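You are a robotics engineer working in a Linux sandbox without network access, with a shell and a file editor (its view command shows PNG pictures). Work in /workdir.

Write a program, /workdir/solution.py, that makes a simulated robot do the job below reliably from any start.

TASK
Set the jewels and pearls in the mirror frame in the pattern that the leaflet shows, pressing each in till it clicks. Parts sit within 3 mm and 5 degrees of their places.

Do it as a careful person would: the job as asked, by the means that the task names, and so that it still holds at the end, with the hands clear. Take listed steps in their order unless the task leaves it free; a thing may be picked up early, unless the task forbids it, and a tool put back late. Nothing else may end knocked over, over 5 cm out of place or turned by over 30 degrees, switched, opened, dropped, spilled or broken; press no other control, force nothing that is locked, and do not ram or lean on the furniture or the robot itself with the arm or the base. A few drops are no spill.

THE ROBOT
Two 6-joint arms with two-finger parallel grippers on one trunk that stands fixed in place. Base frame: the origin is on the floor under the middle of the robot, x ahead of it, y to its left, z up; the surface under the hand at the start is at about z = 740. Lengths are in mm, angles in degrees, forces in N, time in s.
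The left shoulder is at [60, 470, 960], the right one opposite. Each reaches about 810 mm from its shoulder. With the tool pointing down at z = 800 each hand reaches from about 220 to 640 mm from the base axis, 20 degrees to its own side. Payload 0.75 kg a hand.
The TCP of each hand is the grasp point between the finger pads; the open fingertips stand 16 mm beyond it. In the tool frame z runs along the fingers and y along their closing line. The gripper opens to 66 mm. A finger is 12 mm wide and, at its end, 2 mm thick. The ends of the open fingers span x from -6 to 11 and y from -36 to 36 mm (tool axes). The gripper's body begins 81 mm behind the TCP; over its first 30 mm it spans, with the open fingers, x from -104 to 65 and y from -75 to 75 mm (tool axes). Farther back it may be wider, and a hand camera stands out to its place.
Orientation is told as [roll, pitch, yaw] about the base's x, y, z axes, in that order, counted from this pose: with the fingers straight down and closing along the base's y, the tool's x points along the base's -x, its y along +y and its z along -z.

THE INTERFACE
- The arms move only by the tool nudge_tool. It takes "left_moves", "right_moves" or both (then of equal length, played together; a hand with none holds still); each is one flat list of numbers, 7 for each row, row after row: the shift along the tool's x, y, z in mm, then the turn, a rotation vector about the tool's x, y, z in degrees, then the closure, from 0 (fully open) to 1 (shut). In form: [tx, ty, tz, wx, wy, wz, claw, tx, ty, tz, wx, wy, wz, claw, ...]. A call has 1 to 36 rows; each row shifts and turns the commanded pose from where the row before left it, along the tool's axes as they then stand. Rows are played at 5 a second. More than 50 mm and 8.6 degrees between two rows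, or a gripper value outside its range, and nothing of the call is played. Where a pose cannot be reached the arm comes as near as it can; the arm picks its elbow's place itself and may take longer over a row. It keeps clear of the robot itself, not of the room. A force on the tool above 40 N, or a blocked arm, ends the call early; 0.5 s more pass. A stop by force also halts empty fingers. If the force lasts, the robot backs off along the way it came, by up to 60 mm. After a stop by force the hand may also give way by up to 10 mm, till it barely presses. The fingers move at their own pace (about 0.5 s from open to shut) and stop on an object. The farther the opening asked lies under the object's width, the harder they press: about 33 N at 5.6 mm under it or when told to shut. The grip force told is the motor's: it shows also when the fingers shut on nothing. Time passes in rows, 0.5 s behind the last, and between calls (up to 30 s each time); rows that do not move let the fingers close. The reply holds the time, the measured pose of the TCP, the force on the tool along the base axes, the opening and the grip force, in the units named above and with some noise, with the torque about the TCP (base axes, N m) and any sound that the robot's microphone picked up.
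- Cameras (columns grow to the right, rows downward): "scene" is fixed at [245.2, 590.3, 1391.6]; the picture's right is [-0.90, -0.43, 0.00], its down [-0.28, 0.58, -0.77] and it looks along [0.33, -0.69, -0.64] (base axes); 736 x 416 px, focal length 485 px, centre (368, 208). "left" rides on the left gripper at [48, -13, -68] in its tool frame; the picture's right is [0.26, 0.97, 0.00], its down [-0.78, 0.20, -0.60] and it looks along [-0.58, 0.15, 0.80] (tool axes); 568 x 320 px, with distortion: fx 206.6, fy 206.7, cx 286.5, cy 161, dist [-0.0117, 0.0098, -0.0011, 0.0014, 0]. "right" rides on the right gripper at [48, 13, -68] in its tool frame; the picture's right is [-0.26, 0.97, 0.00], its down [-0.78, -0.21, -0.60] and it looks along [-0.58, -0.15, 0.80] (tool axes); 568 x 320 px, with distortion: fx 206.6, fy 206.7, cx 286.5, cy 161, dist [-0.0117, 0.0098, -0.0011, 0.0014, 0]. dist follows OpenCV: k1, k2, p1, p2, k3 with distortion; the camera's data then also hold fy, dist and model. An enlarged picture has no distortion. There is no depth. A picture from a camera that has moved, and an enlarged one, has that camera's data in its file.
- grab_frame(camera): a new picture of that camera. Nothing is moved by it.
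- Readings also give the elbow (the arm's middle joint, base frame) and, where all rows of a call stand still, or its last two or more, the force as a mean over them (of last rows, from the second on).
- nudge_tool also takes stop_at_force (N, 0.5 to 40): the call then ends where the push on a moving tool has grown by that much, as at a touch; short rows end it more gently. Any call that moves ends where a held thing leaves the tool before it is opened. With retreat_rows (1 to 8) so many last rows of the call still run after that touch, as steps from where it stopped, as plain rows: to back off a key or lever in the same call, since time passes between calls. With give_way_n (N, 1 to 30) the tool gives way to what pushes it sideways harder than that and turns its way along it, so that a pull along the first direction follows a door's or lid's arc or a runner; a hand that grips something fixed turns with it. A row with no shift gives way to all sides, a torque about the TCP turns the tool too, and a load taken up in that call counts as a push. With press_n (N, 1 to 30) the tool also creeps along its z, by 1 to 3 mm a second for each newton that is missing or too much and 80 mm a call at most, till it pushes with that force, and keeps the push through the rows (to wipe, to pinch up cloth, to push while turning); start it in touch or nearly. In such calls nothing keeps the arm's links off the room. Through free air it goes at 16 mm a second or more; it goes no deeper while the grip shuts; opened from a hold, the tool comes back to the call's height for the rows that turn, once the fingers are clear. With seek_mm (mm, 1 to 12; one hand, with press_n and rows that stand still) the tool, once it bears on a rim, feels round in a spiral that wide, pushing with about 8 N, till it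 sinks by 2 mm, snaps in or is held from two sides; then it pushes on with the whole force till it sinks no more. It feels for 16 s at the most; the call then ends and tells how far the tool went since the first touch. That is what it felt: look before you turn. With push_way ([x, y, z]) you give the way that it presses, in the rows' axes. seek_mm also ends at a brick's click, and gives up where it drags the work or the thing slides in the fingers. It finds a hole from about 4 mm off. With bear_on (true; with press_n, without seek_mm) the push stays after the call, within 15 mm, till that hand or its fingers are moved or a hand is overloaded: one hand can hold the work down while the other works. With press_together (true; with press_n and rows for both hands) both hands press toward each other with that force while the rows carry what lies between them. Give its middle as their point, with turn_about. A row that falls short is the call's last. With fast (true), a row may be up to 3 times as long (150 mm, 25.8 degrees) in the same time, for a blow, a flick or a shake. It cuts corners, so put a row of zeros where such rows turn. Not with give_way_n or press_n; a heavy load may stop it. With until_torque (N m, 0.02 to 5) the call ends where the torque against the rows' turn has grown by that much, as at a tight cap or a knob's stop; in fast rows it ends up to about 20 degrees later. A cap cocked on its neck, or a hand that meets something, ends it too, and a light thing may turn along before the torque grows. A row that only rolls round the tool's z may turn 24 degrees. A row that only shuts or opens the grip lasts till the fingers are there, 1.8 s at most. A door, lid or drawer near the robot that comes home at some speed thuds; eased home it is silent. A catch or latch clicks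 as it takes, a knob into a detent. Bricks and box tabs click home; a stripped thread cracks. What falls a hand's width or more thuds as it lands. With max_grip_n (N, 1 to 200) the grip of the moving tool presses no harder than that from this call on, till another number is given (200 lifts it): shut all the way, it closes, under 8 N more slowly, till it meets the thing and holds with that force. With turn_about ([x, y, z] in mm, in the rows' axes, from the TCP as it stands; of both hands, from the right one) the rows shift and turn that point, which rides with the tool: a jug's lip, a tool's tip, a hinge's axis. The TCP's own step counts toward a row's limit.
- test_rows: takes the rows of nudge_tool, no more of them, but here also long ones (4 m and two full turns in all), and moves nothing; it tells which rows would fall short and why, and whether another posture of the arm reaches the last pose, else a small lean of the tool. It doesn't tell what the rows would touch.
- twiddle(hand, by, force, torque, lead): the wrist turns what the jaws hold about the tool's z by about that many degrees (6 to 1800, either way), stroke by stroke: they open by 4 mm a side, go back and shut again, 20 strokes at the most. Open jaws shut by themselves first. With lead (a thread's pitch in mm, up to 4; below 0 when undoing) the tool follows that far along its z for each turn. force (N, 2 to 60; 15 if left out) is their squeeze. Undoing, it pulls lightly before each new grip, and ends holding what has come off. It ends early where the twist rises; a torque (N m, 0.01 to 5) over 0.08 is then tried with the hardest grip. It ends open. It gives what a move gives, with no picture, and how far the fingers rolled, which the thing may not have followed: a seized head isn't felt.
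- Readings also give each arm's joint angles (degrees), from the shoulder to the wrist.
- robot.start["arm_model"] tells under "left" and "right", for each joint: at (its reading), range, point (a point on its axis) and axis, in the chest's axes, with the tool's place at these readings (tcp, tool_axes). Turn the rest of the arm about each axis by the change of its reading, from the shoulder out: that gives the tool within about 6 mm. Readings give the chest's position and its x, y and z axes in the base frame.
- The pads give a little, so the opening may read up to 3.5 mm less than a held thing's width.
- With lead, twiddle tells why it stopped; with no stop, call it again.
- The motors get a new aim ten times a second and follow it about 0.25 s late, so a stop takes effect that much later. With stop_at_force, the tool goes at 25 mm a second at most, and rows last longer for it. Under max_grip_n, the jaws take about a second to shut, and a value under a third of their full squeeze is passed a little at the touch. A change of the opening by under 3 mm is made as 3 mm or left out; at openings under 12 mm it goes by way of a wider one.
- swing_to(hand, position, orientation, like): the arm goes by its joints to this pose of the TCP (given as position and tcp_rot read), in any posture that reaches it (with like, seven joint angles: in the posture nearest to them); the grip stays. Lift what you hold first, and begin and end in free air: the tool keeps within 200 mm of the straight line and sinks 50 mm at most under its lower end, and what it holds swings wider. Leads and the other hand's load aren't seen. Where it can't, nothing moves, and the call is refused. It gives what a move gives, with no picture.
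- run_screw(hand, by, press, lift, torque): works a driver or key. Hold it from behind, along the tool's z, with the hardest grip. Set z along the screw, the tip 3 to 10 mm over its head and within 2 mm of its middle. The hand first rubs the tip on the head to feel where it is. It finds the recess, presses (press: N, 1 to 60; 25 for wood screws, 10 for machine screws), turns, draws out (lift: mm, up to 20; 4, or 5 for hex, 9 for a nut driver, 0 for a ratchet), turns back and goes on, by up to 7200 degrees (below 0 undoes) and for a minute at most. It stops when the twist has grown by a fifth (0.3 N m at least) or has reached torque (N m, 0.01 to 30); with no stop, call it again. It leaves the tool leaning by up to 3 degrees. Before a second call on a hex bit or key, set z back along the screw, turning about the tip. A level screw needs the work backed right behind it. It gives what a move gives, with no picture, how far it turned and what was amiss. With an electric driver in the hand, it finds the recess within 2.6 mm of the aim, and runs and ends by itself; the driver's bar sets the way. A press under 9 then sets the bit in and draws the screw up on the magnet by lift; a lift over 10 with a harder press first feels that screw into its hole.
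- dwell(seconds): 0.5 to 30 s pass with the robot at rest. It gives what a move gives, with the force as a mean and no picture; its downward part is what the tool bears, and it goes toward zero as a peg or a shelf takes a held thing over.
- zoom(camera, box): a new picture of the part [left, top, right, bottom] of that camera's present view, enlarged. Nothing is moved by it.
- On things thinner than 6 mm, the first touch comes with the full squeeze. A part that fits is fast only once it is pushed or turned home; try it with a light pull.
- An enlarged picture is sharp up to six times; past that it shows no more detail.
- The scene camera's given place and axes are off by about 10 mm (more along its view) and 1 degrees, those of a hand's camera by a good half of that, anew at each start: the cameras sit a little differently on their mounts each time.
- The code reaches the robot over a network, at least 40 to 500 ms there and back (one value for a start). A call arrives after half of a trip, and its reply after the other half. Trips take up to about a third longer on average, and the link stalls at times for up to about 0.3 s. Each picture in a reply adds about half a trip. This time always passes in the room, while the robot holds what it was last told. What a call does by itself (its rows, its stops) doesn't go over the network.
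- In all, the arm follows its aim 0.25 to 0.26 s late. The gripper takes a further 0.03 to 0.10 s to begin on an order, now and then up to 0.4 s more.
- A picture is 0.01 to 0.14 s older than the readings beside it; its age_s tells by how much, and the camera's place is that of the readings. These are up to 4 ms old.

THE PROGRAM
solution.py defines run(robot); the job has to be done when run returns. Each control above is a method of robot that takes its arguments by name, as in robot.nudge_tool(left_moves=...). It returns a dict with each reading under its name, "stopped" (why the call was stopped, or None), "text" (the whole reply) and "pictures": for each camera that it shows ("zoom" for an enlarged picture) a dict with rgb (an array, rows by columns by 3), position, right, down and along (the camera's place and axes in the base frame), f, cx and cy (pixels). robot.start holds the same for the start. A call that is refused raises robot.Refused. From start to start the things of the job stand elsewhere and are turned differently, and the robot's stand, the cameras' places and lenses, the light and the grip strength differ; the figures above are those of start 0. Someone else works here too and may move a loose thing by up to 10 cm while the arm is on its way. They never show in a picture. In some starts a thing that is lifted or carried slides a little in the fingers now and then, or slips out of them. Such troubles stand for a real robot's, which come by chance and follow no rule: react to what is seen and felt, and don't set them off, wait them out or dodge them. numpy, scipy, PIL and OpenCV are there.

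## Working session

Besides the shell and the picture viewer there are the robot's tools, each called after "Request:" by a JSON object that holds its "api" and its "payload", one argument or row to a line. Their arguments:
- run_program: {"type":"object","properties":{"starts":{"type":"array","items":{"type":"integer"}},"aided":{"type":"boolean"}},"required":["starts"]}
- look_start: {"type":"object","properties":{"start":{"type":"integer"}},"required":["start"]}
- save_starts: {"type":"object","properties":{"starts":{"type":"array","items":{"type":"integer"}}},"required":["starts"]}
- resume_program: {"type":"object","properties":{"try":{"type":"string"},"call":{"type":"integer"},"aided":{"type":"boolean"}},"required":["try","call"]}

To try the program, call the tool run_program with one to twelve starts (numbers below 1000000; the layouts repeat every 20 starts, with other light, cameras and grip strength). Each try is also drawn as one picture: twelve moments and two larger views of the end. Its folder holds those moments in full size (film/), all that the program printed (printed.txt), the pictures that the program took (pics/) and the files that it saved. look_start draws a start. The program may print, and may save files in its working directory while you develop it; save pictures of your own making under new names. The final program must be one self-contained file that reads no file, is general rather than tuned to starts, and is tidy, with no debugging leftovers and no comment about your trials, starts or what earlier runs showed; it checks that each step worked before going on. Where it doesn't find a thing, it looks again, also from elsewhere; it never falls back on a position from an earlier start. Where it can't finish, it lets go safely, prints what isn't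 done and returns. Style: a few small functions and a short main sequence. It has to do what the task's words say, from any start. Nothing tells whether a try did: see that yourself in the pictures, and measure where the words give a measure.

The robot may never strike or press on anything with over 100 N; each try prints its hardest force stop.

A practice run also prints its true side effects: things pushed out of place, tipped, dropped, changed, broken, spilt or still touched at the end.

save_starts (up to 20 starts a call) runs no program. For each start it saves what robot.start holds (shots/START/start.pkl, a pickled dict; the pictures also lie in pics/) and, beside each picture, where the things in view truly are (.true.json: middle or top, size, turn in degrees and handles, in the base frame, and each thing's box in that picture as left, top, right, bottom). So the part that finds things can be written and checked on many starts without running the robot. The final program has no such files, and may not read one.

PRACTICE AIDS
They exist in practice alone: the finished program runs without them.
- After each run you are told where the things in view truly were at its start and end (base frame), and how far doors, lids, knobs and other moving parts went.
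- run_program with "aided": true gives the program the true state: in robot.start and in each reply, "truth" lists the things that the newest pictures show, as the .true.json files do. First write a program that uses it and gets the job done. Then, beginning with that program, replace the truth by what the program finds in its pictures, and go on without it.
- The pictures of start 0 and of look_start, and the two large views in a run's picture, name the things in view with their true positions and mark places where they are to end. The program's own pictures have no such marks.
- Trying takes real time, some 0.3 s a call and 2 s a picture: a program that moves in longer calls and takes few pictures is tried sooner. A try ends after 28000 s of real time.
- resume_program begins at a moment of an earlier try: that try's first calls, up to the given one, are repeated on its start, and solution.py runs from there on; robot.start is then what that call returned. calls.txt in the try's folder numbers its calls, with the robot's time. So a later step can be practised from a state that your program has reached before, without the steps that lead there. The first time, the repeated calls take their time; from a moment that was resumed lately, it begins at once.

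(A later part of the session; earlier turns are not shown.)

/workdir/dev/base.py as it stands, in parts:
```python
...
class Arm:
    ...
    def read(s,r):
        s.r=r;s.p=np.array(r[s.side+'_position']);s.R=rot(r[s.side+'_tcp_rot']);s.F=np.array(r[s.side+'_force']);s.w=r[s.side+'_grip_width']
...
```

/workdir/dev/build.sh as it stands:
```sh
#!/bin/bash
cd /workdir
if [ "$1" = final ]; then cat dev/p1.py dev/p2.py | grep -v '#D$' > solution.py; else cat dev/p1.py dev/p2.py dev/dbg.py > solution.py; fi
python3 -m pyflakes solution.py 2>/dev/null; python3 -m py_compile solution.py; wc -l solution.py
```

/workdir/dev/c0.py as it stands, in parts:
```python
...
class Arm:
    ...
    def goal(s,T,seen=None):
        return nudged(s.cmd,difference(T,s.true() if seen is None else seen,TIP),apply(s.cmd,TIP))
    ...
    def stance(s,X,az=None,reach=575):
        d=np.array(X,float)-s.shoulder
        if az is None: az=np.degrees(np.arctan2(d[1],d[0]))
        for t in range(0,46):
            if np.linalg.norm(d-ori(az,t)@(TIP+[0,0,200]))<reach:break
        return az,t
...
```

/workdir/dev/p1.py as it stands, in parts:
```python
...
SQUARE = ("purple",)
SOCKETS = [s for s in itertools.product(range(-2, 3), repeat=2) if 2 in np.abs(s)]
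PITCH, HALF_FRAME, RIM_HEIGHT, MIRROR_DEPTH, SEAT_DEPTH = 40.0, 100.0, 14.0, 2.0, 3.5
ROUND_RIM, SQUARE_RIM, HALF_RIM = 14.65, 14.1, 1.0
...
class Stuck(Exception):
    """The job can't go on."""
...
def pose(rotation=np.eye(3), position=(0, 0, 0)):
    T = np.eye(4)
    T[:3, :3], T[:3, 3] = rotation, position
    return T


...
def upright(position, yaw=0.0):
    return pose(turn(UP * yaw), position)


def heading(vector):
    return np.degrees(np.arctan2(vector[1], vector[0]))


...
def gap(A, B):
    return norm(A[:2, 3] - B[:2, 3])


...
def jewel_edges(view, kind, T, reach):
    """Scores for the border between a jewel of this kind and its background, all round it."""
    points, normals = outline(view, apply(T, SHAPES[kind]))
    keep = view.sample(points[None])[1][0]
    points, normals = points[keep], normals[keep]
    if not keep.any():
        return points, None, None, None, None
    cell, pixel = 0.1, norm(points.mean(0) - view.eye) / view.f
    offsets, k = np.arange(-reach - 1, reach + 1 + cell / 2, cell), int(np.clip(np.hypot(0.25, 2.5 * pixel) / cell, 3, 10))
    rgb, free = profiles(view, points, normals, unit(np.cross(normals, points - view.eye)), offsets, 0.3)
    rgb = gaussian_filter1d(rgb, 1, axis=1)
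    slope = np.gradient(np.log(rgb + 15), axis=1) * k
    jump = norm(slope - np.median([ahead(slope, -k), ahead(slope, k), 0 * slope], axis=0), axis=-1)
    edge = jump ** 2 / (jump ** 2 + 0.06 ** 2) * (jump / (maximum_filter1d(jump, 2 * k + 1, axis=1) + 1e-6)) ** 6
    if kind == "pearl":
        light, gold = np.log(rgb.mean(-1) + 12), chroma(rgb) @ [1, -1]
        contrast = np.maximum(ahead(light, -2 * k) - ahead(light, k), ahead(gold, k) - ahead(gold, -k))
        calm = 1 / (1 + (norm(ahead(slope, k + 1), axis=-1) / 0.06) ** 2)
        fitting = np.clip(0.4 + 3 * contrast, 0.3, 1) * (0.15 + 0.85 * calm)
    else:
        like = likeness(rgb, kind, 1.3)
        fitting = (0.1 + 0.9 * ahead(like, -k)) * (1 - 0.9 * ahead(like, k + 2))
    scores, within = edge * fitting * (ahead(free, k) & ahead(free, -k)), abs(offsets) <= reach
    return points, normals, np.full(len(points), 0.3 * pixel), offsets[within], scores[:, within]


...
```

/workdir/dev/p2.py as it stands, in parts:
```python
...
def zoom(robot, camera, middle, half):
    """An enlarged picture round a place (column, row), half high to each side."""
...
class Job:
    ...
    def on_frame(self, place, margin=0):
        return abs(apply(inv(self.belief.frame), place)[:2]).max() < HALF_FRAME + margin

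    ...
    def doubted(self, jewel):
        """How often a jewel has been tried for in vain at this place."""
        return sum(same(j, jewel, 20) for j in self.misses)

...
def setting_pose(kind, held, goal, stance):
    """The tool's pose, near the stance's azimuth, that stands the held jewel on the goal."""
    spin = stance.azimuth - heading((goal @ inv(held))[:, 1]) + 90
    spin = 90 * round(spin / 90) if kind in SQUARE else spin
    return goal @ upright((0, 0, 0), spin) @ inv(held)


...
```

```bash
cd /workdir; cat dev/p2.py; cat dev/dbg.py
```

```text
# ---------------------------------------------------------------- an arm

def tool_pose(tip, azimuth, tilt):
    """The tool with its fingertips at a point, leaning out by tilt toward the azimuth."""
    R = turn(UP * azimuth) @ turn([0, -tilt, 0]) @ DOWN
    return pose(R, np.asarray(tip, float) - R @ TIP)


def pinch_pose(base, stance, height=GRIP_HEIGHT):
    """The tool with the ends of its fingers centred on the axis of a pose, this high along it."""
    back = (5 - 3.5 * min(1, stance.tilt / 20)) * np.cos(np.radians(stance.tilt))
    local = stance.azimuth - heading(base[:, 0])
    return base @ tool_pose(turn(UP * local) @ [-back, 0, height], local, stance.tilt)


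def zoom(robot, camera, middle, half):
    """An enlarged picture round a place (column, row), half high to each side."""
    size = np.array(robot.start["pictures"][camera]["rgb"].shape[1::-1])
    half = size / 2 * np.clip(2 * half / size[1], 1 / 6, 1)
    middle = np.clip(middle, half, size - half)
    box = np.round([*(middle - half), *(middle + half)]).astype(int).tolist()
    return robot.zoom(camera=camera, box=box)["pictures"]["zoom"]


class Belief:
    """The sockets that have clicked, and a Kalman filter for the frame's pose and the arms' offsets."""

    def __init__(self):
        self.x, self.P = np.zeros(34), spread(20, 20, 6, 3, *OFFSETS, *OFFSETS)
        self.x[2] = TABLE + RIM_HEIGHT + 7
        self.clicked = set()

    @property
    def frame(self):
        return upright(self.x[:3], self.x[3])

    def socket(self, socket, frame=None):
        return (self.frame if frame is None else frame) @ upright((*np.multiply(socket, PITCH), 0))

    def place_frame(self, T):
        self.x[[0, 1, 3]] = T[0, 3], T[1, 3], heading(T[:, 0])

    def doubt_frame(self, mm, degrees):
        self.P[:4, :4] += spread(mm, mm, 0, degrees)

    def learn(self, H, surprise, noise):
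        """Takes in a sight of the frame. A great surprise means that it has moved, or else wrong offsets."""
        def unlikely():
            return surprise @ inv(H @ self.P @ H.T + noise) @ surprise > 25

        if unlikely():
            self.doubt_frame(norm(surprise[:2]) / 2, abs(surprise[5]) / 2)
        if unlikely():
            self.P[4:, 4:] += 0.2 * spread(*OFFSETS, *OFFSETS) * H[:, 4:].any(0)
        gain = self.P @ H.T @ inv(H @ self.P @ H.T + noise)
        self.x, self.P = self.x + gain @ surprise, self.P - gain @ H @ self.P
        self.P[4:, 4:] += 0.001 * spread(*OFFSETS, *OFFSETS)

    def hear(self, sounds, tip):
        """A snap is a jewel going home at the fingertips; a pop is one next to them coming out again."""
        for sound in re.findall("snap|pop", sounds):
            sockets = self.clicked if sound == "pop" else set(SOCKETS) - self.clicked
            self.clicked ^= set(sorted(sockets, key=lambda s: gap(self.socket(s), upright(tip)))[:1])


class Arm:
    """One arm with its hand camera. Goals are true poses; the soft joints' lag is made up for."""

    def __init__(self, robot, side, belief):
        self.robot, self.side, self.belief = robot, side, belief
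        self.sign, self.slot = (1, slice(4, 19)) if side == "left" else (-1, slice(19, 34))
        model, self.joints = robot.start["arm_model"][side], [0, 1, 3, 4, 5, 6]
        self.home = np.array(model["at"])[self.joints]
        self.pivots = np.array(model["point"])[self.joints] + robot.start["chest position"]
        self.axes = unit(np.array(model["axis"])[self.joints])
        self.shoulder, elbow, wrist = self.pivots[[1, 2, 4]]
        self.upper, self.fore = norm(elbow - self.shoulder), norm(wrist - elbow)
        self.hand = norm(np.add(model["tcp"], robot.start["chest position"]) - wrist)
        self.lowest = np.degrees(np.arcsin(unit(elbow - self.shoulder)[2])) + self.home[1] - model["range"][1][1]
        self.update(robot.start)
        self.command, self.opening, self.camera = self.read, OPEN, robot.start["pictures"][side]
        self.mount = inv(self.read) @ camera_pose(self.camera)

    def update(self, reply):
        rotation = Rotation.from_euler("xyz", reply[f"{self.side}_tcp_rot"], degrees=True).as_matrix()
        self.read = pose(rotation @ DOWN, reply[f"{self.side}_position"])
        self.angles = np.array(reply[f"{self.side}_joint angles"])[self.joints]
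        self.width, self.load = reply[f"{self.side}_grip_width"], reply[f"{self.side}_force"][2]
        self.belief.hear(str(reply.get("heard")), self.tip)

    def chain(self, angles):
        """How the tool has moved from its home, and the steps that a degree of each joint gives."""
        T, pivots, axes = np.eye(4), [], []
        for pivot, axis, angle in zip(self.pivots, self.axes, angles - self.home):
            pivots.append(apply(T, pivot))
            axes.append(T[:3, :3] @ axis)
            T = T @ stepped(np.eye(4), np.r_[0, 0, 0, axis * angle], pivot)
        return T, np.hstack([np.radians(np.cross(axes, apply(self.read, TIP) - pivots)), axes]).T

    def predict(self):
        """The tool's true pose, its change with each offset, and the play that no offset explains.

        The offsets: one for each joint, a sag of the three pitching joints, a shift and a turn.
        """
        x, (T, J) = self.belief.x[self.slot], self.chain(self.angles)
        bend = np.eye(6, 9)
        bend[[1, 2, 4], [6, 7, 8]] = J[2, [1, 2, 4]] / [10, 6, 2]
        true = self.chain(self.angles + bend @ x[:9])[0] @ inv(T) @ self.read
        true = stepped(true, np.r_[x[9:12], true[:3, :3] @ x[12:]], apply(true, TIP))
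        H = np.hstack([J @ bend, np.eye(6)])
        H[3:, 12:] = true[:3, :3]
        return true, H, J @ spread(0.1, 0.1, 0.1, 0.3, 0.3, 0.3) @ J.T + spread(0.4, 0.4, 0.4, 0.2, 0.2, 0.2)

    @property
    def true(self):
        return self.predict()[0]

    @property
    def tip(self):
        return apply(self.true, TIP)

    @property
    def holding(self):
        return self.opening == 0 and self.width > 12

    @property
    def nod(self):
        """The step by which the shoulder alone lifts the fingertips a millimetre."""
        step = self.chain(self.angles)[1][:, 1]
        return step / step[2]

    def miss(self, T):
        """The step by which the tool would pass T if the shoulder alone lowered it, and its height over T."""
        step = difference(T, self.true, TIP)
        return step - step[2] * self.nod, -step[2]

    def outward(self, T):
        return unit((T[:3, 3] - self.shoulder) * [1, 1, 0])

    def slack(self, T):
        """How much farther the wrist could reach than it has to for T."""
        return self.upper + self.fore - norm(apply(T, -self.hand * UP) - self.shoulder)

    def strain(self, T):
        """0 for an easy pose; it grows near the end of the reach and where the wrist gets straight."""
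        if self.slack(T) < 20:
            return np.inf
        wrist = apply(T, -self.hand * UP) - self.shoulder
        reach = norm(wrist)
        rise = np.arcsin(wrist[2] / reach) + np.arccos(
            (self.upper ** 2 + reach ** 2 - self.fore ** 2) / (2 * self.upper * reach))
        forearm = unit(wrist - self.upper * (np.cos(rise) * unit(wrist * [1, 1, 0]) + np.sin(rise) * UP))
        spare, bend = np.degrees(rise) - self.lowest, np.degrees(np.arccos(forearm @ T[:3, 2]))
        if spare < 5 or bend < 16 or T[2, 2] > forearm[2] * (forearm @ T[:3, 2]) - 0.03:
            return np.inf
        return 2 * max(0, 8 - spare) + 0.5 * max(0, 30 - bend)

    def play(self, path, rest=0):
        """Moves the command through (pose, mm a row) pairs; True if nothing stopped the arm."""
        rows, claw = [], 1 - self.opening / OPEN
        for goal, pace in path:
            step = difference(goal, self.command, (0, 0, 0))
            count = int(np.ceil(max(1, norm(step[:3]) / pace, norm(step[3:]) / 7)))
            for _ in range(count):
                R = self.command[:3, :3]
                rows.append([*(step[:3] / count) @ R, *(step[3:] / count) @ R, claw])
                self.command = stepped(self.command, step / count, self.command[:3, 3])
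        rows += [[0, 0, 0, 0, 0, 0, claw]] * rest
        for first in range(0, len(rows), 36):
            reply = self.robot.nudge_tool(**{f"{self.side}_moves": np.ravel(rows[first:first + 36]).tolist()})
            self.update(reply)
            trace(self, reply)  #D
            if reply["stopped"] or "out of reach" in reply["text"]:
                self.command = self.read
                return False
        return True

    def grip(self, opening):
        self.opening = opening
        self.play([], rest=3)

    def rise(self, z):
        for _ in range(4):
            if self.tip[2] < z:
                self.play([(nudged(self.command, (z + 10 - self.tip[2]) * self.nod), 14)])

    def lower(self, z):
        for _ in range(4):
            if self.tip[2] > z + 1.5:
                self.play([(nudged(self.command, min(-1.5, 0.8 * (z - self.tip[2])) * self.nod), 3)])

    def travel(self, T, height, pace=35):
        """Goes up to the height, across to over T, and stays there."""
        above = shifted(T, max(0, height + 4 - apply(T, TIP)[2]) * UP)
        above = shifted(above, np.clip(self.slack(above) - 25, 0, SAG) * UP)
        for attempt in range(4):
            held = self.holding
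            self.rise(height)
            if attempt == 2:
                self.swing_home()
            if self.play([(nudged(self.read, difference(above, self.true, TIP)), pace)]) or held != self.holding:
                return
        raise Stuck(f"the {self.side} arm can't get to {apply(T, TIP).round()}")

    def swing_home(self):
        """Takes the arm by its joints out of a posture in which straight moves fail."""
        start = [self.robot.start[f"{self.side}_{name}"] for name in ("position", "tcp_rot", "joint angles")]
        self.update(self.robot.swing_to(hand=self.side, position=start[0], orientation=start[1], like=start[2]))
        self.command = self.read

    def settle(self, T, height, tolerance, tries=5):
        """Comes to rest this high over T, from the same side each time so that the joints' friction repeats."""
        out = self.outward(T)
        for gain in (1, 0.8, 0.5, 0.4, 0.4)[:tries]:
            goal = nudged(self.command, gain * (difference(T, self.true, TIP) + height * self.nod))
            start = nudged(goal, np.r_[22 * UP - 5 * out + 4 * np.cross(UP, out), goal[:3, :3] @ [1, 0, 1]])
            if not self.play([(start, 25), (shifted(goal, 8 * UP), 8), (goal, 4)], rest=1):
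                return
            aside, over = self.miss(T)
            if norm(aside[:2]) < tolerance and norm(aside[3:]) < 1.5 and -2.5 < over - height < 5:
                return

    def touch(self, z):
        """Goes down till the tool bears on something near height z."""
        command, top, nod = self.command, self.tip[2], self.nod
        for down in np.arange(2.5, top - z + 10, 2.5):
            if not self.play([(nudged(command, -down * nod), 3)]):
                return Contact(self.command, self.tip[2])
            if down - (top - self.tip[2]) > (3 if self.tip[2] < z + 2.5 else 7):
                break
        return Contact(nudged(command, (self.tip[2] - top) * nod), self.tip[2])

    def loaded(self, T, force, way=-UP):
        """The command for a tool that came down on T to go on along way and to exert this force.

        Each joint is asked for its share of the force, and for its friction where it turns back.
        """
        home, J = self.chain(self.angles)
        before, after = (np.sign(np.linalg.solve(J, np.r_[v, 0, 0, 0])) for v in (-UP, way))
        extra = np.degrees(force @ J[:3]) / STIFFNESS + FRICTION * (after - before)
        return self.chain(self.angles + extra)[0] @ inv(home) @ T

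    def push(self, contact, force):
        """Bears straight down on what was touched, following it as it sinks; True unless stopped."""
        sunk = shifted(contact.command, min(0, self.tip[2] - contact.z) * UP)
        return self.play([(self.loaded(sunk, -force * UP), 6)], rest=2)

    def shove(self, contact, shift, down):
        """Drags what the fingertips are hooked in, with just the force it takes; gives how far they took it."""
        start, moved, force = self.tip, np.zeros(3), 3
        for _ in range(30):
            rest = shift - moved
            if rest @ unit(shift) < 2.5 or force > 25:
                break
            way = unit(rest)
            goal = shifted(contact.command, moved + min(norm(rest), 7) * way)
            went = self.play([(self.loaded(goal, force * way - down * UP, way), 8)])
            step = (self.tip - start) * [1, 1, 0] - moved
            if not went or norm(step) > 20:
                break
            moved = moved + step
            force, down = force + 1.5 * (norm(step) < 3), min(down + 1.5 * (self.tip[2] > start[2] + 1), 12)
        self.play([(shifted(contact.command, (self.tip - start) * [1, 1, 0]), 10)])
        return moved

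    def look(self, centre=None, radius=None):
        """A picture of the whole view, or of the surroundings of a point, with the fingers masked."""
        true, size = self.true, np.array(self.camera["rgb"].shape[1::-1])
        middle, half = size / 2, size[1] / 2
        if centre is not None:
            middle = View(self.camera, true @ self.mount).project(centre)
            half = self.camera["f"] * radius / max(apply(inv(true @ self.mount), centre)[2], 30)
        view = View(zoom(self.robot, self.side, middle, half), true @ self.mount)
        view.tool = true  #D
        for sign in (-1, 1):
            view.hide(apply(true, finger_shape(sign, self.width, range(0, 80, 6))))
            view.hide(apply(true, finger_shape(sign, self.width, range(46, 80, 6), 0.42)))
        return view

    def park(self, x=265, height=65):
        self.travel(tool_pose((x, self.sign * 330, TABLE + height), -self.sign * 40, 0), TABLE + 60)

    def calibrate(self):
        """Measures where the camera truly sits on the hand."""
        for x, height in ((265, 60), (290, 55), (240, 80), (320, 100)):
            self.park(x, height)
            view = self.look(apply(self.true, (2, 0, TIP[2])), 30)
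            view.free[:], view.T, view.eye = 1, self.mount, self.mount[:3, 3]
            mount = find_mount(view, self.width)
            if mount is not None and norm(mount[:3, 3] - self.mount[:3, 3]) < 20:
                self.mount = mount
                note("mount", mount[:3, 3])  #D
                return
        raise Stuck(f"the {self.side} camera doesn't make out its fingertips")


# ---------------------------------------------------------------- the job

class Job:
    def __init__(self, robot):
        self.robot, self.belief = robot, Belief()
        self.arms = [Arm(robot, side, self.belief) for side in ("left", "right")]
        self.active, self.scene_error, self.origin = None, np.zeros(3), None
        self.pattern, self.filled, self.loose, self.misses, self.vacated = {}, set(), [], [], []

    @property
< truncated lines 309-534 >
..., 8), YAWS[jewel.kind])

    def take(self, arm, jewel, target):
        """Picks the jewel up, to be stood on the target: its pose in the hand and the stance there, or None."""
        jewel = self.approach(arm, jewel, target)
        if jewel is None:
            return None
        cost, stance, setting = self.carry_plan(arm, jewel, target)
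        note("take", jewel.kind, cost, stance, setting)  #D
        if cost == TOO_FAR:
            return None
        arm.settle(pinch_pose(jewel.pose, stance), 14, 4, tries=1)
        for attempt in range(5):
            jewel = self.see_jewel(arm, jewel, spread(2, 2, 1.5, 0.7, 0.7, 2))
            if jewel is None:
                return None
            T = pinch_pose(jewel.pose, stance)
            miss = difference(T, arm.true, TIP)
            note("   miss", miss)  #D
            if norm(miss[:2]) < 1.6 + 0.3 * attempt and abs(miss[2] + 0.5) < 1.4 + 0.2 * attempt:
                break
            arm.settle(T, 3, 1.2, tries=3)
            arm.lower(apply(T, TIP)[2])
        arm.grip(0)
        if not arm.holding:
            return None
        self.origin = arm.true
        self.vacated.append(upright(jewel.pose[:3, 3]))
        jewel = self.see_jewel(arm, jewel, spread(1.5, 1.5, 1, 0.7, 0.7, 6)) or jewel
        return inv(arm.true) @ jewel.pose, setting

    def aim(self, arm, kind, held, socket, stance):
        """Holds the jewel just over its socket: its pose in the hand and the socket's pose, or None if it's lost."""
        goal, height = self.belief.socket(socket), 12
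        for attempt in range(6):
            tolerance, tries = (0.7, 5) if height < 12 else (4, 1)
            arm.settle(setting_pose(kind, held, goal, stance), height, tolerance, tries)
            if not arm.holding:
                return None
            view = arm.look(apply(arm.true @ held, 5 * UP), 36)
            jewel = self.see_jewel(arm, Jewel(kind, arm.true @ held), spread(0.3, 0.3, 2, 0.7, 0.7, 2), view=view)
            held = inv(arm.true) @ jewel.pose if jewel else held
            frame = self.see_frame_past(arm, kind, held, view if height < 12 else arm.look())
            if frame is None:
                self.belief.doubt_frame(3, 1)
                frame = self.see_frame_past(arm, kind, held, arm.look())
            if frame is None:
                self.sight_frame(arm)
                goal, height = self.belief.socket(socket), 12
                arm.travel(setting_pose(kind, held, goal, stance), self.safe, 25)
                continue
            goal = shifted(self.belief.socket(socket, frame), -CREEP * arm.outward(goal))
            aside, over = arm.miss(setting_pose(kind, held, goal, stance))
            _m = inv(goal) @ arm.true @ held  #D
            note("   foot", _m[:3, 3], np.degrees(_m[:2, 2]), "aside", aside, "grip height", apply(inv(held), TIP))  #D
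            if height < 12 and norm(aside[:2]) < 0.75 + 0.1 * attempt and over < 11:
                return held, goal
            height = 5
        return (held, goal) if height < 12 else None

    def see_frame_past(self, arm, kind, held, view):
        view.hide(apply(arm.true @ held, SHAPES[kind] * 1.05))
        return self.see_frame(arm, view)

    def insert(self, arm, socket, held, stance):
        """Stands the held jewel in its socket, presses it and lets go; False if it didn't get there."""
        kind = self.pattern[socket]
        arm.travel(setting_pose(kind, held, self.belief.socket(socket), stance), self.safe, 25)
        for _ in range(3):
            arm.rise(self.belief.x[2] + 12)
            aimed = arm.holding and self.aim(arm, kind, held, socket, stance)
            if not aimed:
                return False
            held, goal = aimed
            contact = arm.touch(apply(setting_pose(kind, held, goal, stance), TIP)[2] - 2)
            note("   touched", (inv(goal) @ arm.true @ held)[:3, 3])  #D
            if gap(arm.true @ held, goal) < 3:
                arm.push(contact, 9)
            self.belief.doubt_frame(1.5, 0.6)
            note("   sunk", (inv(goal) @ arm.true @ held)[:3, 3], truth(self.robot, kind, arm))  #D
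            if (inv(goal) @ arm.true @ held)[2, 3] < -1.2 or socket in self.belief.clicked:
                break
            arm.push(contact, 0)
        self.press(arm, contact, socket, 24)
        note("   pressed", socket in self.belief.clicked, truth(self.robot, kind, arm))  #D
        arm.opening = LOOSE
        arm.push(contact, 0)
        return True

    def press(self, arm, contact, socket, limit):
        """Pushes harder and harder till the socket clicks or the force is at its limit, then eases off."""
        for force in range(16, 46, 4):
            if socket in self.belief.clicked or arm.load > limit or not arm.push(contact, force):
                break
        arm.push(contact, 7)

    def press_home(self, socket):
        """Presses on a jewel that sits in its socket with the shut fingertips."""
        stance, arm = self.easiest(self.belief.socket(socket))
        top = SHAPES[self.pattern[socket]][:, 2].max() - 2
        self.use(arm)
        arm.opening = LOOSE
        arm.travel(pinch_pose(self.belief.socket(socket), stance, top), self.safe)
        arm.settle(pinch_pose(self.belief.socket(socket), stance, top), 10, 4, tries=1)
        T = pinch_pose(self.belief.socket(socket, self.see_frame(arm, arm.look())), stance, top)
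        arm.opening = 0
        arm.settle(T, 5, 1)
        contact = arm.touch(apply(T, TIP)[2])
        self.press(arm, contact, socket, 28)
        note("   pressed home", socket in self.belief.clicked, picture(arm.look(arm.tip, 40), None))  #D
        self.belief.doubt_frame(1.5, 0.6)
        arm.rise(self.safe)

    def let_go(self, arm):
        """Puts back what the hand still holds, opens it and lifts it clear."""
        if arm.holding:
            arm.travel(self.origin, self.safe, 25)
            arm.settle(self.origin, 6, 2, tries=2)
            arm.touch(apply(self.origin, TIP)[2])
        arm.grip(max(arm.width, LOOSE))
        arm.rise(self.safe)

    def lay_aside(self, jewel):
        """Takes a jewel that lies askew on the frame to a free place on the mat, where it stands upright."""
        spots = [T for T in self.vacated if not self.on_frame(T[:3, 3], 40) and all(gap(T, j.pose) > 45 for j in self.loose)]
        spot, arm = min(itertools.product(spots, self.arms), key=lambda o: self.carry_plan(o[1], jewel, o[0])[0])
        note("===== aside", arm.side, jewel.kind, jewel.pose[:3, 3], spot[:3, 3])  #D
        self.use(arm)
        taken = self.take(arm, jewel, spot)
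        if taken is None:
            self.misses.append(jewel)
        else:
            self.origin = setting_pose(jewel.kind, taken[0], spot, taken[1])
            self.loose.append(Jewel(jewel.kind, self.origin @ taken[0]))
        self.let_go(arm)

    def set_jewel(self, arm, jewel, socket):
        """Takes one jewel to its socket and presses it in. One that doesn't click counts as loose again."""
        self.use(arm)
        note("=====", arm.side, jewel.kind, jewel.pose[:2, 3], socket)  #D
        taken = self.take(arm, jewel, self.belief.socket(socket))
        if taken is None:
            self.misses.append(jewel)
        if taken is None or not self.insert(arm, socket, *taken):
            note("LOST", truth(self.robot, None, arm), picture(arm.look(), None))  #D
            return self.let_go(arm)
        self.filled.add(socket)
        arm.rise(self.safe)
        for doubtful in sorted(self.filled - self.belief.clicked):
            for _ in range(3):
                if doubtful not in self.belief.clicked:
                    self.press_home(doubtful)
        self.loose += [self.seated(s) for s in self.filled - self.belief.clicked]
        self.filled &= self.belief.clicked
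        note("RESULT", socket, socket in self.filled, truth(self.robot, jewel.kind, arm))  #D

    def set_all(self, kind, leave=()):
        """Fills the sockets of one kind, but for those to leave; tries again for jewels that were missed or lost."""
        wanted, slid = {s for s in SOCKETS if self.pattern[s] == kind and s not in leave}, False
        for _ in range(len(wanted) + 8):
            if wanted <= self.filled:
                return
            if not any(j.kind == kind and not self.doubted(j) for j in self.loose):
                self.survey([kind])
            moves = [move for move in self.moves(kind) if move.socket in wanted]
            if moves and self.on_frame(moves[0].jewel.pose[:3, 3]):
                self.lay_aside(moves[0].jewel)
            elif moves and moves[-1].cost == TOO_FAR and not slid:
                self.slide_frame(WORK_SPOT, 5)
                slid = True
            elif moves and moves[0].cost < TOO_FAR:
                self.set_jewel(*moves[0][1:])
            else:
                self.loose = [j for j in self.loose if j.kind != kind]
        if not wanted <= self.filled:
            raise Stuck(f"not every {kind} jewel could be set")

    def slide_frame(self, goal, tolerance):
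        """Hooks the shut fingers into an empty socket and slides the frame's middle to the goal."""
        for attempt in range(5):
            wanted = np.r_[goal - self.belief.x[:2], 0]
            note("===== slide", wanted, self.belief.x[:4])  #D
            if norm(wanted) < tolerance:
                return
            _, socket, shift, stance, arm = min(self.slide_plan(s, wanted) for s in SOCKETS if s not in self.filled)
            note("   hook", socket, shift, stance, arm.side)  #D
            self.use(arm)
            arm.opening = LOOSE
            arm.travel(pinch_pose(self.belief.socket(socket), stance), self.safe)
            hook = self.belief.socket(socket, self.see_frame(arm, arm.look()))
            arm.opening = 0
            arm.settle(pinch_pose(hook, stance, -SEAT_DEPTH), 9, 2.5)
            moved = arm.shove(arm.touch(hook[2, 3] - SEAT_DEPTH), shift + HOOK_PLAY * unit(shift), 6 + attempt)
            self.belief.x[:2] += moved[:2] * (1 - HOOK_PLAY / max(norm(moved), HOOK_PLAY))
            self.belief.doubt_frame(6, 3)
            arm.rise(self.safe)
            arm.opening = LOOSE
            self.sight_frame(arm)

    def get_ready(self):
        """Measures the cameras, reads the leaflet and finds the frame; gives the frame's place."""
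        for arm in self.arms:
            arm.calibrate()
        self.read_leaflet()
        self.locate_frame()
        rough = self.belief.frame
        for arm in self.arms:
            self.sight_frame(arm)
        self.scene_error = (self.belief.frame - rough)[:3, 3] * [1, 1, 0]
        return self.belief.x[:2].copy()


def setting_pose(kind, held, goal, stance):
    """The tool's pose, near the stance's azimuth, that stands the held jewel on the goal."""
    spin = stance.azimuth - heading((goal @ inv(held))[:, 1]) + 90
    spin = 90 * round(spin / 90) if kind in SQUARE else spin
    return goal @ upright((0, 0, 0), spin) @ inv(held)


def run(robot):
    job = Job(robot)
    try:
        home = job.get_ready()
        job.slide_frame(WORK_SPOT, 9)
        job.survey(STEPS)
        hooks = job.nearest_sockets(STEPS[-1])[:2]
        for kind in STEPS:
            job.set_all(kind, leave=hooks)
        job.slide_frame(home, 15)
        job.set_all(STEPS[-1])
    except (Stuck, robot.Refused) as reason:
        print(f"Stopped: {reason}. Sockets not done: {sorted(set(SOCKETS) - job.belief.clicked)}")
        note("! Stopped", reason)  #D
    with suppress(Stuck, robot.Refused):
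        if job.active:
            job.let_go(job.active)
        job.use(None)
    note("END", sorted(set(SOCKETS) - job.belief.clicked), job.belief.x[:4], truth(robot, None, None), picture(job.scene(job.belief.x[:3], 150), None))  #D


import pickle as _pk, traceback as _tb, sys as _sys
np.set_printoptions(precision=1, suppress=True, linewidth=250, legacy='1.25')
_OUT = open("out.txt", "w"); _LOG = []; _N = [0]; _T = [0.]; _LAST = [None]
def _fmt(x):
    if isinstance(x, Stance): return '(%.0f az%.0f t%d)' % x
    return '%.2f' % x if isinstance(x, (float, np.floating)) else str(x)
def note(*a): _OUT.write(" ".join(_fmt(x) for x in a) + "\n"); _OUT.flush()
def trace(arm, r):
    fr = _sys._getframe(2); tag = fr.f_code.co_name; _T[0] = r['time']
    extra = [l for l in r['text'].split('\n') if not l.startswith(('left_', 'right_', 'time', 'chest', 'left joints', 'right joints', 'stops so far'))]
    _LOG.append(dict(side=arm.side, cmd=arm.command, r={k: v for k, v in r.items() if k not in ('pictures', 'truth')}, tag=tag, true=arm.true))
    note('.' + tag, arm.side[0], '%.0f' % r['time'], 'tip', arm.tip, 'lag', difference(arm.read, arm.command, TIP), 'F', np.array(r[arm.side + '_force']), 'w', arm.width, *extra)
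def picture(v, F, jew=()):
    im = (v.raw * (0.7 + 0.3 * v.free[..., None])).astype(np.uint8)
    pts = [(u, (255, 0, 0)) for o in (-1, 1) for u in v.project(apply(F, RIMS[0] + o * RIMS[1]))] if F is not None else []
    for k, T in jew: pts += [(u, (0, 255, 0)) for u in v.project(outline(v, apply(T, SHAPES[k]))[0])]
    for u, c in pts:
        u = np.round(u).astype(int)
        if 0 <= u[0] < im.shape[1] and 0 <= u[1] < im.shape[0]: im[u[1], u[0]] = c
    _N[0] += 1; cv2.imwrite('d%03d.jpg' % _N[0], np.ascontiguousarray(im[..., ::-1]), [1, 92, cv2.IMWRITE_JPEG_SAMPLING_FACTOR, cv2.IMWRITE_JPEG_SAMPLING_FACTOR_444])
    return 'd%03d' % _N[0]
def truth(robot, kind, arm, fresh=True):
    if 'truth' not in robot.start: return ''
    if not fresh: r = _LAST[0]
    elif kind is None: r = robot.grab_frame(camera='scene')
    else: r = robot.grab_frame(camera=arm.side)
    T = r.get('truth') or []
    T = T['things'] if isinstance(T, dict) and 'things' in T else T
    if kind is not None: T = sorted([t for t in T if kind in t['name']], key=lambda t: norm(np.array(t['centre'][:2]) - arm.tip[:2]))[:1]
    return ' '.join('%s(%d,%d,%d y%d t%s)' % (t['name'].split()[1][:4], *t['centre'], t.get('yaw', 0), t.get('tilt')) for t in T)
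class _Robot:
    def __init__(s, r): s._r = r
    def __getattr__(s, k): return getattr(s._r, k)
    def zoom(s, **a): _LAST[0] = s._r.zoom(**a); return _LAST[0]
_fj, _ff = fit_jewel, fit_frame
def _keep(fn, name):
    def wrapped(view, *a):
        out = fn(view, *a)
        _FITS.append(dict(name=name, n=_N[0] + 1, png=cv2.imencode('.png', view.raw)[1], f=view.f, centre=view.centre, T=view.T, free=np.packbits(view.free > .5), args=a, out=tuple(out), tool=getattr(view, 'tool', None), truth=_LAST[0].get('truth') if _LAST[0] else None))
        return out
    return wrapped
_FITS = []
fit_jewel, fit_frame, find_jewels = _keep(_fj, 'jewel'), _keep(_ff, 'frame'), _keep(find_jewels, 'spot')
_run = run
def run(robot):
    try: _run(_Robot(robot))
    except Exception: note(_tb.format_exc()); print('CRASH')
    finally:
        _pk.dump(_LOG, open('log.pkl', 'wb'))
        for k in range(0, len(_FITS), 20): _pk.dump(_FITS[k:k + 20], open('fits%02d.pkl' % (k // 20), 'wb'))
```

```bash
cd /workdir; sed -n 305,538p dev/p2.py
```

```text
        self.active, self.scene_error, self.origin = None, np.zeros(3), None
        self.pattern, self.filled, self.loose, self.misses, self.vacated = {}, set(), [], [], []

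    @property
    def ground(self):
        return self.belief.x[2] - RIM_HEIGHT

    @property
    def safe(self):
        return self.belief.x[2] + CARRY_HEIGHT

    def seated(self, socket):
        return Jewel(self.pattern[socket], shifted(self.belief.socket(socket), -SEAT_DEPTH * UP))

    def on_frame(self, place, margin=0):
        return abs(apply(inv(self.belief.frame), place)[:2]).max() < HALF_FRAME + margin

    def use(self, arm):
        """Gets the other arm out of the way."""
        if self.active not in (None, arm):
            self.active.park()
        self.active = arm

    # ---- looking

    def scene(self, centre=None, radius=None):
        """The scene camera's picture, or an enlarged part of it round a point."""
        T = shifted(camera_pose(self.robot.start["pictures"]["scene"]), self.scene_error)
        if centre is None:
            return View(self.robot.grab_frame(camera="scene")["pictures"]["scene"], T)
        whole = View(self.robot.start["pictures"]["scene"], T)
        return View(zoom(self.robot, "scene", whole.project(centre), whole.f * radius / norm(centre - whole.eye)), T)

    def lookouts(self, spots=(None,)):
        """Wide views of the work: the scene camera's of these spots, then each hand's from high up."""
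        self.use(None)
        for spot in spots:
            yield self.scene(spot, 210)
        for (x, y, azimuth, tilt), arm in itertools.product(((530, 230, -15, 4), (480, 90, -25, 16)), self.arms):
            self.use(arm)
            arm.opening = OPEN
            arm.travel(tool_pose((x, arm.sign * y, TABLE + 150), arm.sign * azimuth, tilt), self.safe)
            yield arm.look()

    def read_leaflet(self):
        for view in self.lookouts():
            for spot in colourful_spots(view):
                pattern = read_pattern(View(zoom(self.robot, self.active.side if self.active else "scene", spot, 65)))
                if pattern:
                    self.pattern = pattern
                    note("pattern", [pattern[s] for s in SOCKETS])  #D
                    return
        raise Stuck("the leaflet's pattern can't be read")

    def locate_frame(self):
        for view in self.lookouts():
            frame = find_frame(view, self.belief.x[2] - SEAT_DEPTH)
            if frame is not None:
                self.belief.place_frame(frame)
                self.belief.doubt_frame(8, 3)
                return
        raise Stuck("the frame can't be found")

    def see_frame(self, arm, view, guess=None):
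        """Fits the rims in a hand's view and learns from it: the frame as it lies by the hand, or None."""
        true, sensitivity, play = arm.predict()
        tip, frame, H = apply(true, TIP), self.belief.frame, np.zeros((6, 34))
        H[:3, :3], H[:, arm.slot] = np.eye(3), -sensitivity
        H[:, 3] = np.r_[np.radians(np.cross(UP, tip - frame[:3, 3])), UP]
        for socket in self.filled:
            shape = SHAPES[self.pattern[socket]] * [1.04, 1.04, 1] - 0.7 * SEAT_DEPTH * UP
            view.hide(apply(self.belief.socket(socket, guess), shape))
        cov = 2 * (H @ self.belief.P @ H.T + play) + spread(1.5, 1.5, 1, 0.4, 0.4, 0.4)
        found = fit_frame(view, frame if guess is None else guess, tip, cov)
        if found.support < 0.48:
            freer = fit_frame(view, found.pose, tip, spread(6, 6, 6, 4, 4, 4))
            found = freer if freer.support > found.support + 0.03 else found
        surprise = difference(found.pose, frame, apply(inv(frame), tip))
        note("   frame", surprise, found.support, picture(view, found.pose))  #D
        if found.support < 0.38:
            return None
        self.belief.learn(H, surprise, play + inv(found.information + 1e-3 * np.eye(6)))
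        return arm.true @ inv(true) @ found.pose

    def sight_frame(self, arm):
        """Finds the frame afresh with a hand's camera, from above and then from close by."""
        self.use(arm)
        for attempt, (back, height) in enumerate(((50, 90), (10, 70), (80, 120), (30, 100), (0, 110))):
            if attempt == 3:
                self.locate_frame()
                self.use(arm)
            self.visit(arm, back, height)
            if self.see_frame(arm, arm.look()) is None:
                self.belief.doubt_frame(5, 2)
                view = arm.look()
                guess = find_frame(view, self.belief.x[2] - SEAT_DEPTH)
                if guess is None:
                    continue
                quarters = round((self.belief.x[3] - heading(guess[:, 0])) / 90)
                if self.see_frame(arm, view, guess @ upright(SEAT_DEPTH * UP, 90 * quarters)) is None:
                    continue
            self.visit(arm, 40 - 10 * attempt, CARRY_HEIGHT)
            if self.see_frame(arm, arm.look()) is not None:
                return
        raise Stuck("the hand's camera doesn't make out the frame")

    def visit(self, arm, back, height):
        """Takes the hand over the frame, on the line from its middle to the shoulder."""
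        way = arm.outward(self.belief.frame)
        for tilt, more in sorted(itertools.product(TILTS, (0, 30, 60, 90)), key=sum):
            T = tool_pose(self.belief.x[:3] - (back + more) * way + height * UP, heading(way), tilt)
            if arm.strain(shifted(T, SAG * UP)) < 2:
                return arm.travel(T, self.safe)
        raise Stuck("the frame is out of reach")

    def see_jewel(self, arm, jewel, cov, yaws=(0,), view=None):
        """The jewel as the hand's camera finds it near the given pose, or None."""
        def merit(fitted):
            off_centre = abs(apply(inv(arm.true) @ fitted.pose, 9 * UP)[1])
            return fitted.support - 0.15 * off_centre * arm.holding

        view = view or arm.look(apply(jewel.pose, 9 * UP), 22 + 3 * np.sqrt(cov[0, 0]))
        found = fit_jewel(view, jewel.kind, jewel.pose, cov, yaws)
        if found.support < 0.45:
            freer = fit_jewel(view, jewel.kind, jewel.pose, 9 * cov, yaws)
            found = freer if merit(freer) > merit(found) + 0.08 else found
        note("   jewel", found.pose[:3, 3], found.step, found.support, "in hand", (inv(arm.true) @ found.pose)[:3, 3], picture(view, None, [(jewel.kind, found.pose)]), truth(self.robot, jewel.kind, arm, False))  #D
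        return Jewel(jewel.kind, found.pose) if found.support > 0.2 else None

    def spot(self, view):
        """Brings the list of loose jewels up to date with what a view shows."""
        found = [Jewel(kind, upright(place, self.belief.x[3])) for kind, place in find_jewels(view, self.ground)
                 if view.faces(place) and not self.on_frame(place)]
        found = [j for j in found if not any(same(j, self.seated(s), 35) for s in self.filled)]
        self.loose = found + [j for j in self.loose if not any(same(j, f) for f in found)
                              and (self.on_frame(j.pose[:3, 3]) or not view.shows(j.pose[:3, 3]))]
        note("   spot", len(self.loose), [(j.kind[:2], *j.pose[:2, 3].round().astype(int).tolist()) for j in found], picture(view, None))  #D

    def survey(self, kinds):
        """Lists the loose jewels, looking from more places till those that are needed are seen."""
        needed = Counter(kind for s, kind in self.pattern.items() if kind in kinds and s not in self.filled)
        self.loose, spots = [], [np.array([530, y, self.ground]) for y in (0, 250, -250)]
        for count, view in enumerate(self.lookouts(spots), 1):
            self.spot(view)
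            if count >= len(spots) and not needed - Counter(j.kind for j in self.loose if not self.doubted(j)):
                return

    def doubted(self, jewel):
        """How often a jewel has been tried for in vain at this place."""
        return sum(same(j, jewel, 20) for j in self.misses)

    # ---- planning

    def stances(self, arm, base, opening, square):
        """For each tilt, the best way to pinch at base, clear of the frame and the jewels, and square to it if told."""
        radial, yaw = heading(arm.outward(base)), heading(base[:, 0])
        if square:
            azimuths = radial + (yaw - radial) % 90 - np.array([0, 90])
        else:
            azimuths = radial + np.array([0, -15, 15, -30, 30, -45, 45])
        hand = np.vstack([finger_shape(s, opening, (0, 8, 16, 24)) for s in (-1, 1)]
                         + [[[66, y - arm.sign * 13, -55] for y in (-22, 0, 22)]])
        others = self.loose + [self.seated(s) for s in self.filled]
        tops = np.array([j.pose[:3, 3] + 21 * UP for j in others if gap(j.pose, base) > 15]
                        + [self.belief.socket(np.multiply(s, 1.08))[:3, 3] - 3 * UP for s in SOCKETS])

        def rate(azimuth, tilt):
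            T = pinch_pose(base, Stance(0, azimuth, tilt))
            offsets = apply(T, hand)[:, None] - tops
            room = np.maximum(norm(offsets[..., :2], axis=-1) - 13, offsets[..., 2]).min()
            strain = max(arm.strain(T), arm.strain(shifted(T, CARRY_HEIGHT * UP)))
            return Stance(strain + tilt / 2 + tilt ** 2 / 60 + 0.06 * abs(azimuth - radial) + 3 * max(0, 4 - room),
                          azimuth, tilt)

        return [min(rate(azimuth, tilt) for azimuth in azimuths) for tilt in TILTS]

    def easiest(self, T, square=False):
        """The stance and arm that bring shut fingertips to T most easily."""
        options = [(min(self.stances(arm, T, 0, square)), arm) for arm in self.arms]
        return min(options, key=lambda option: option[0].cost - 3 * (option[1] is self.active))

    def carry_plan(self, arm, jewel, target):
        """The cost and the two stances, of equal tilt, to take the jewel and to stand it on the target."""
        pairs = zip(self.stances(arm, jewel.pose, WIDE, jewel.kind in SQUARE),
                    self.stances(arm, target, LOOSE, jewel.kind in SQUARE))
        return min((min(a.cost + b.cost, TOO_FAR), a, b) for a, b in pairs)

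    def moves(self, kind):
        """The cheapest pairing of this kind's loose jewels and empty sockets, in the order to do it in."""
        jewels = [j for j in self.loose if j.kind == kind]
        sockets = [s for s in SOCKETS if self.pattern[s] == kind and s not in self.filled]
        if not jewels:
            return []
        costs = np.array([[[self.carry_plan(arm, j, self.belief.socket(s))[0] for arm in self.arms]
                           for s in sockets] for j in jewels])
        doubts = np.array([[100 * self.doubted(j) + max(0, gap(j.pose, self.belief.frame) - 350)] for j in jewels])
        moves = [Move(costs[j, s].min(), self.arms[costs[j, s].argmin()], jewels[j], sockets[s])
                 for j, s in zip(*linear_sum_assignment(costs.min(2) + doubts))]
        return sorted(moves, key=lambda m: (m.cost == TOO_FAR, not self.on_frame(m.jewel.pose[:3, 3]),
                                            m.arm is not self.active, -m.cost))

    def nearest_sockets(self, kind):
        return sorted((s for s in SOCKETS if self.pattern[s] == kind), key=lambda s: self.belief.socket(s)[0, 3])

    def slide_plan(self, socket, wanted):
        """The cost, shift, stance and arm to slide the frame by a socket without turning it much.

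        A socket that leads is drawn the whole way. Any other is moved along its line through the
        frame's middle, and only part of the way if that line points aside.
        """
        hook = self.belief.socket(socket)[:3, 3]
        line = unit(hook - self.belief.x[:3])
        cosine = line @ unit(wanted)
        shift = wanted if cosine > 0.9 else norm(wanted) * cosine ** 5 * line
        stance, arm = max((self.easiest(upright(end, heading(shift)), square=True) for end in (hook, hook + shift)),
                          key=lambda option: option[0])
        return norm(np.cross(wanted, line)) + 0.2 * stance.cost, socket, shift, stance, arm

    # ---- handling

    def approach(self, arm, jewel, target):
        """Takes the open hand near the jewel and finds it there: the jewel as it stands now, or None."""
        T = pinch_pose(jewel.pose, self.carry_plan(arm, jewel, target)[1])
        arm.opening = WIDE
        arm.travel(shifted(T, (self.safe + 6 - apply(T, TIP)[2]) / T[2, 2] * T[:3, 2]), self.safe)
        self.spot(arm.look())
        jewel = min((j for j in self.loose if same(j, jewel, 35)), key=lambda j: gap(j.pose, jewel.pose), default=jewel)
        self.loose = [j for j in self.loose if not same(j, jewel)]
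        askew = 6 if self.on_frame(jewel.pose[:3, 3]) else 0.7
        return self.see_jewel(arm, jewel, spread(4, 4, 2, askew, askew, 8), YAWS[jewel.kind])

    def take(self, arm, jewel, target):
        """Picks the jewel up, to be stood on the target: its pose in the hand and the stance there, or None."""
        jewel = self.approach(arm, jewel, target)
```

```bash
cd /workdir; python3 - <<'E'
import re
p=open('dev/p1.py').read()
p=p.replace("PITCH, HALF_FRAME, RIM_HEIGHT, MIRROR_DEPTH, SEAT_DEPTH = 40.0, 100.0, 14.0, 2.0, 3.5","PITCH, HALF_FRAME, RIM_HEIGHT, SEAT_DEPTH = 40.0, 100.0, 14.0, 3.5")
p=p.replace("""    offsets, k = np.arange(-reach - 1, reach + 1 + cell / 2, cell), int(np.clip(np.hypot(0.25, 2.5 * pixel) / cell, 3, 10))
""","""    offsets = np.arange(-reach - 1, reach + 1 + cell / 2, cell)
    k = int(np.clip(np.hypot(0.25, 2.5 * pixel) / cell, 3, 10))
""")
open('dev/p1.py','w').write(p)
p=open('dev/p2.py').read()
sp='''def setting_pose(kind, held, goal, stance):
    """The tool's pose, near the stance's azimuth, that stands the held jewel on the goal."""
    spin = stance.azimuth - heading((goal @ inv(held))[:, 1]) + 90
    spin = 90 * round(spin / 90) if kind in SQUARE else spin
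    return goal @ upright((0, 0, 0), spin) @ inv(held)


'''
assert sp in p
p=p.replace(sp,'')
p=p.replace("def zoom(robot, camera", sp+"def zoom(robot, camera")
old=p[p.index("        spots = [T for T in self.vacated"):p.index("        spot, arm = min(itertools.product(spots")]
p=p.replace(old,'''        spots = [T for T in self.vacated
                 if not self.on_frame(T[:3, 3], 40) and all(gap(T, j.pose) > 45 for j in self.loose)]
        if not spots or self.doubted(jewel) > 3:
            raise Stuck(f"a {jewel.kind} jewel lies askew on the frame")
''')
p=p.replace('''        if taken is None:
            self.misses.append(jewel)
        else:
            self.origin''','''        if taken is None:
            self.misses.append(jewel)
            self.loose.append(jewel)
        else:
            self.origin''')
p=p.replace('''        self.loose, spots = [], [np.array([530, y, self.ground]) for y in (0, 250, -250)]
''','''        spots = [np.array([530, y, self.ground]) for y in (0, 250, -250)]
        self.loose = [j for j in self.loose if self.on_frame(j.pose[:3, 3])]
''')
open('dev/p2.py','w').write(p)
E
dev/build.sh; awk 'length>120 && !/#D$/ {print FILENAME": "FNR": "length}' dev/p1.py dev/p2.py; cat dev/sum.py
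```

```text
1322 solution.py
import sys,glob,re,numpy as np
for d in sorted(glob.glob(f'/workdir/runs/{sys.argv[1]}_start*'),key=lambda s:int(s.split('start')[1])):
    L=open(d+'/out.txt').read().split('\n'); print('##',d.split('/')[-1]); cur='';t=0;line=[]
    for l in L:
        if l.startswith('.'):
            t=l.split()[2]
            m=re.search(r'(stopped.{0,90}|heard: (?!snap).{0,30}|out of reach)',l)
            if m: line.append(f'[{l.split()[0]}@{t} {m.group(1)[-60:] if "stopped" in m.group(1) else m.group(1)}]')
        elif l.startswith('====='):
            if line: print(' ',' '.join(line)) if (any(x.startswith(('[','F','LOST','H','!')) for x in line[1:]) or 'slide' in line[0]) else None
            line=[f'{t}s '+l[6:70]]
        elif l.startswith('   pressed home'): line.append('H'+l.split()[2][0])
        elif l.startswith('   pressed'): line.append(l.split()[1][0]+(' '+' '.join(l.split()[2:]) if 'False' in l else ''))
        elif l.startswith('LOST'): line.append('LOST')
        elif l.startswith('!'): line.append(l[:100])
        elif l.startswith('END'): line.append('! '+l[:l.index(']',l.index(']')+1)+1])
        elif 'Error' in l or 'Stuck' in l: line.append('! '+l[:150])
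    print(' ',' '.join(line))
```

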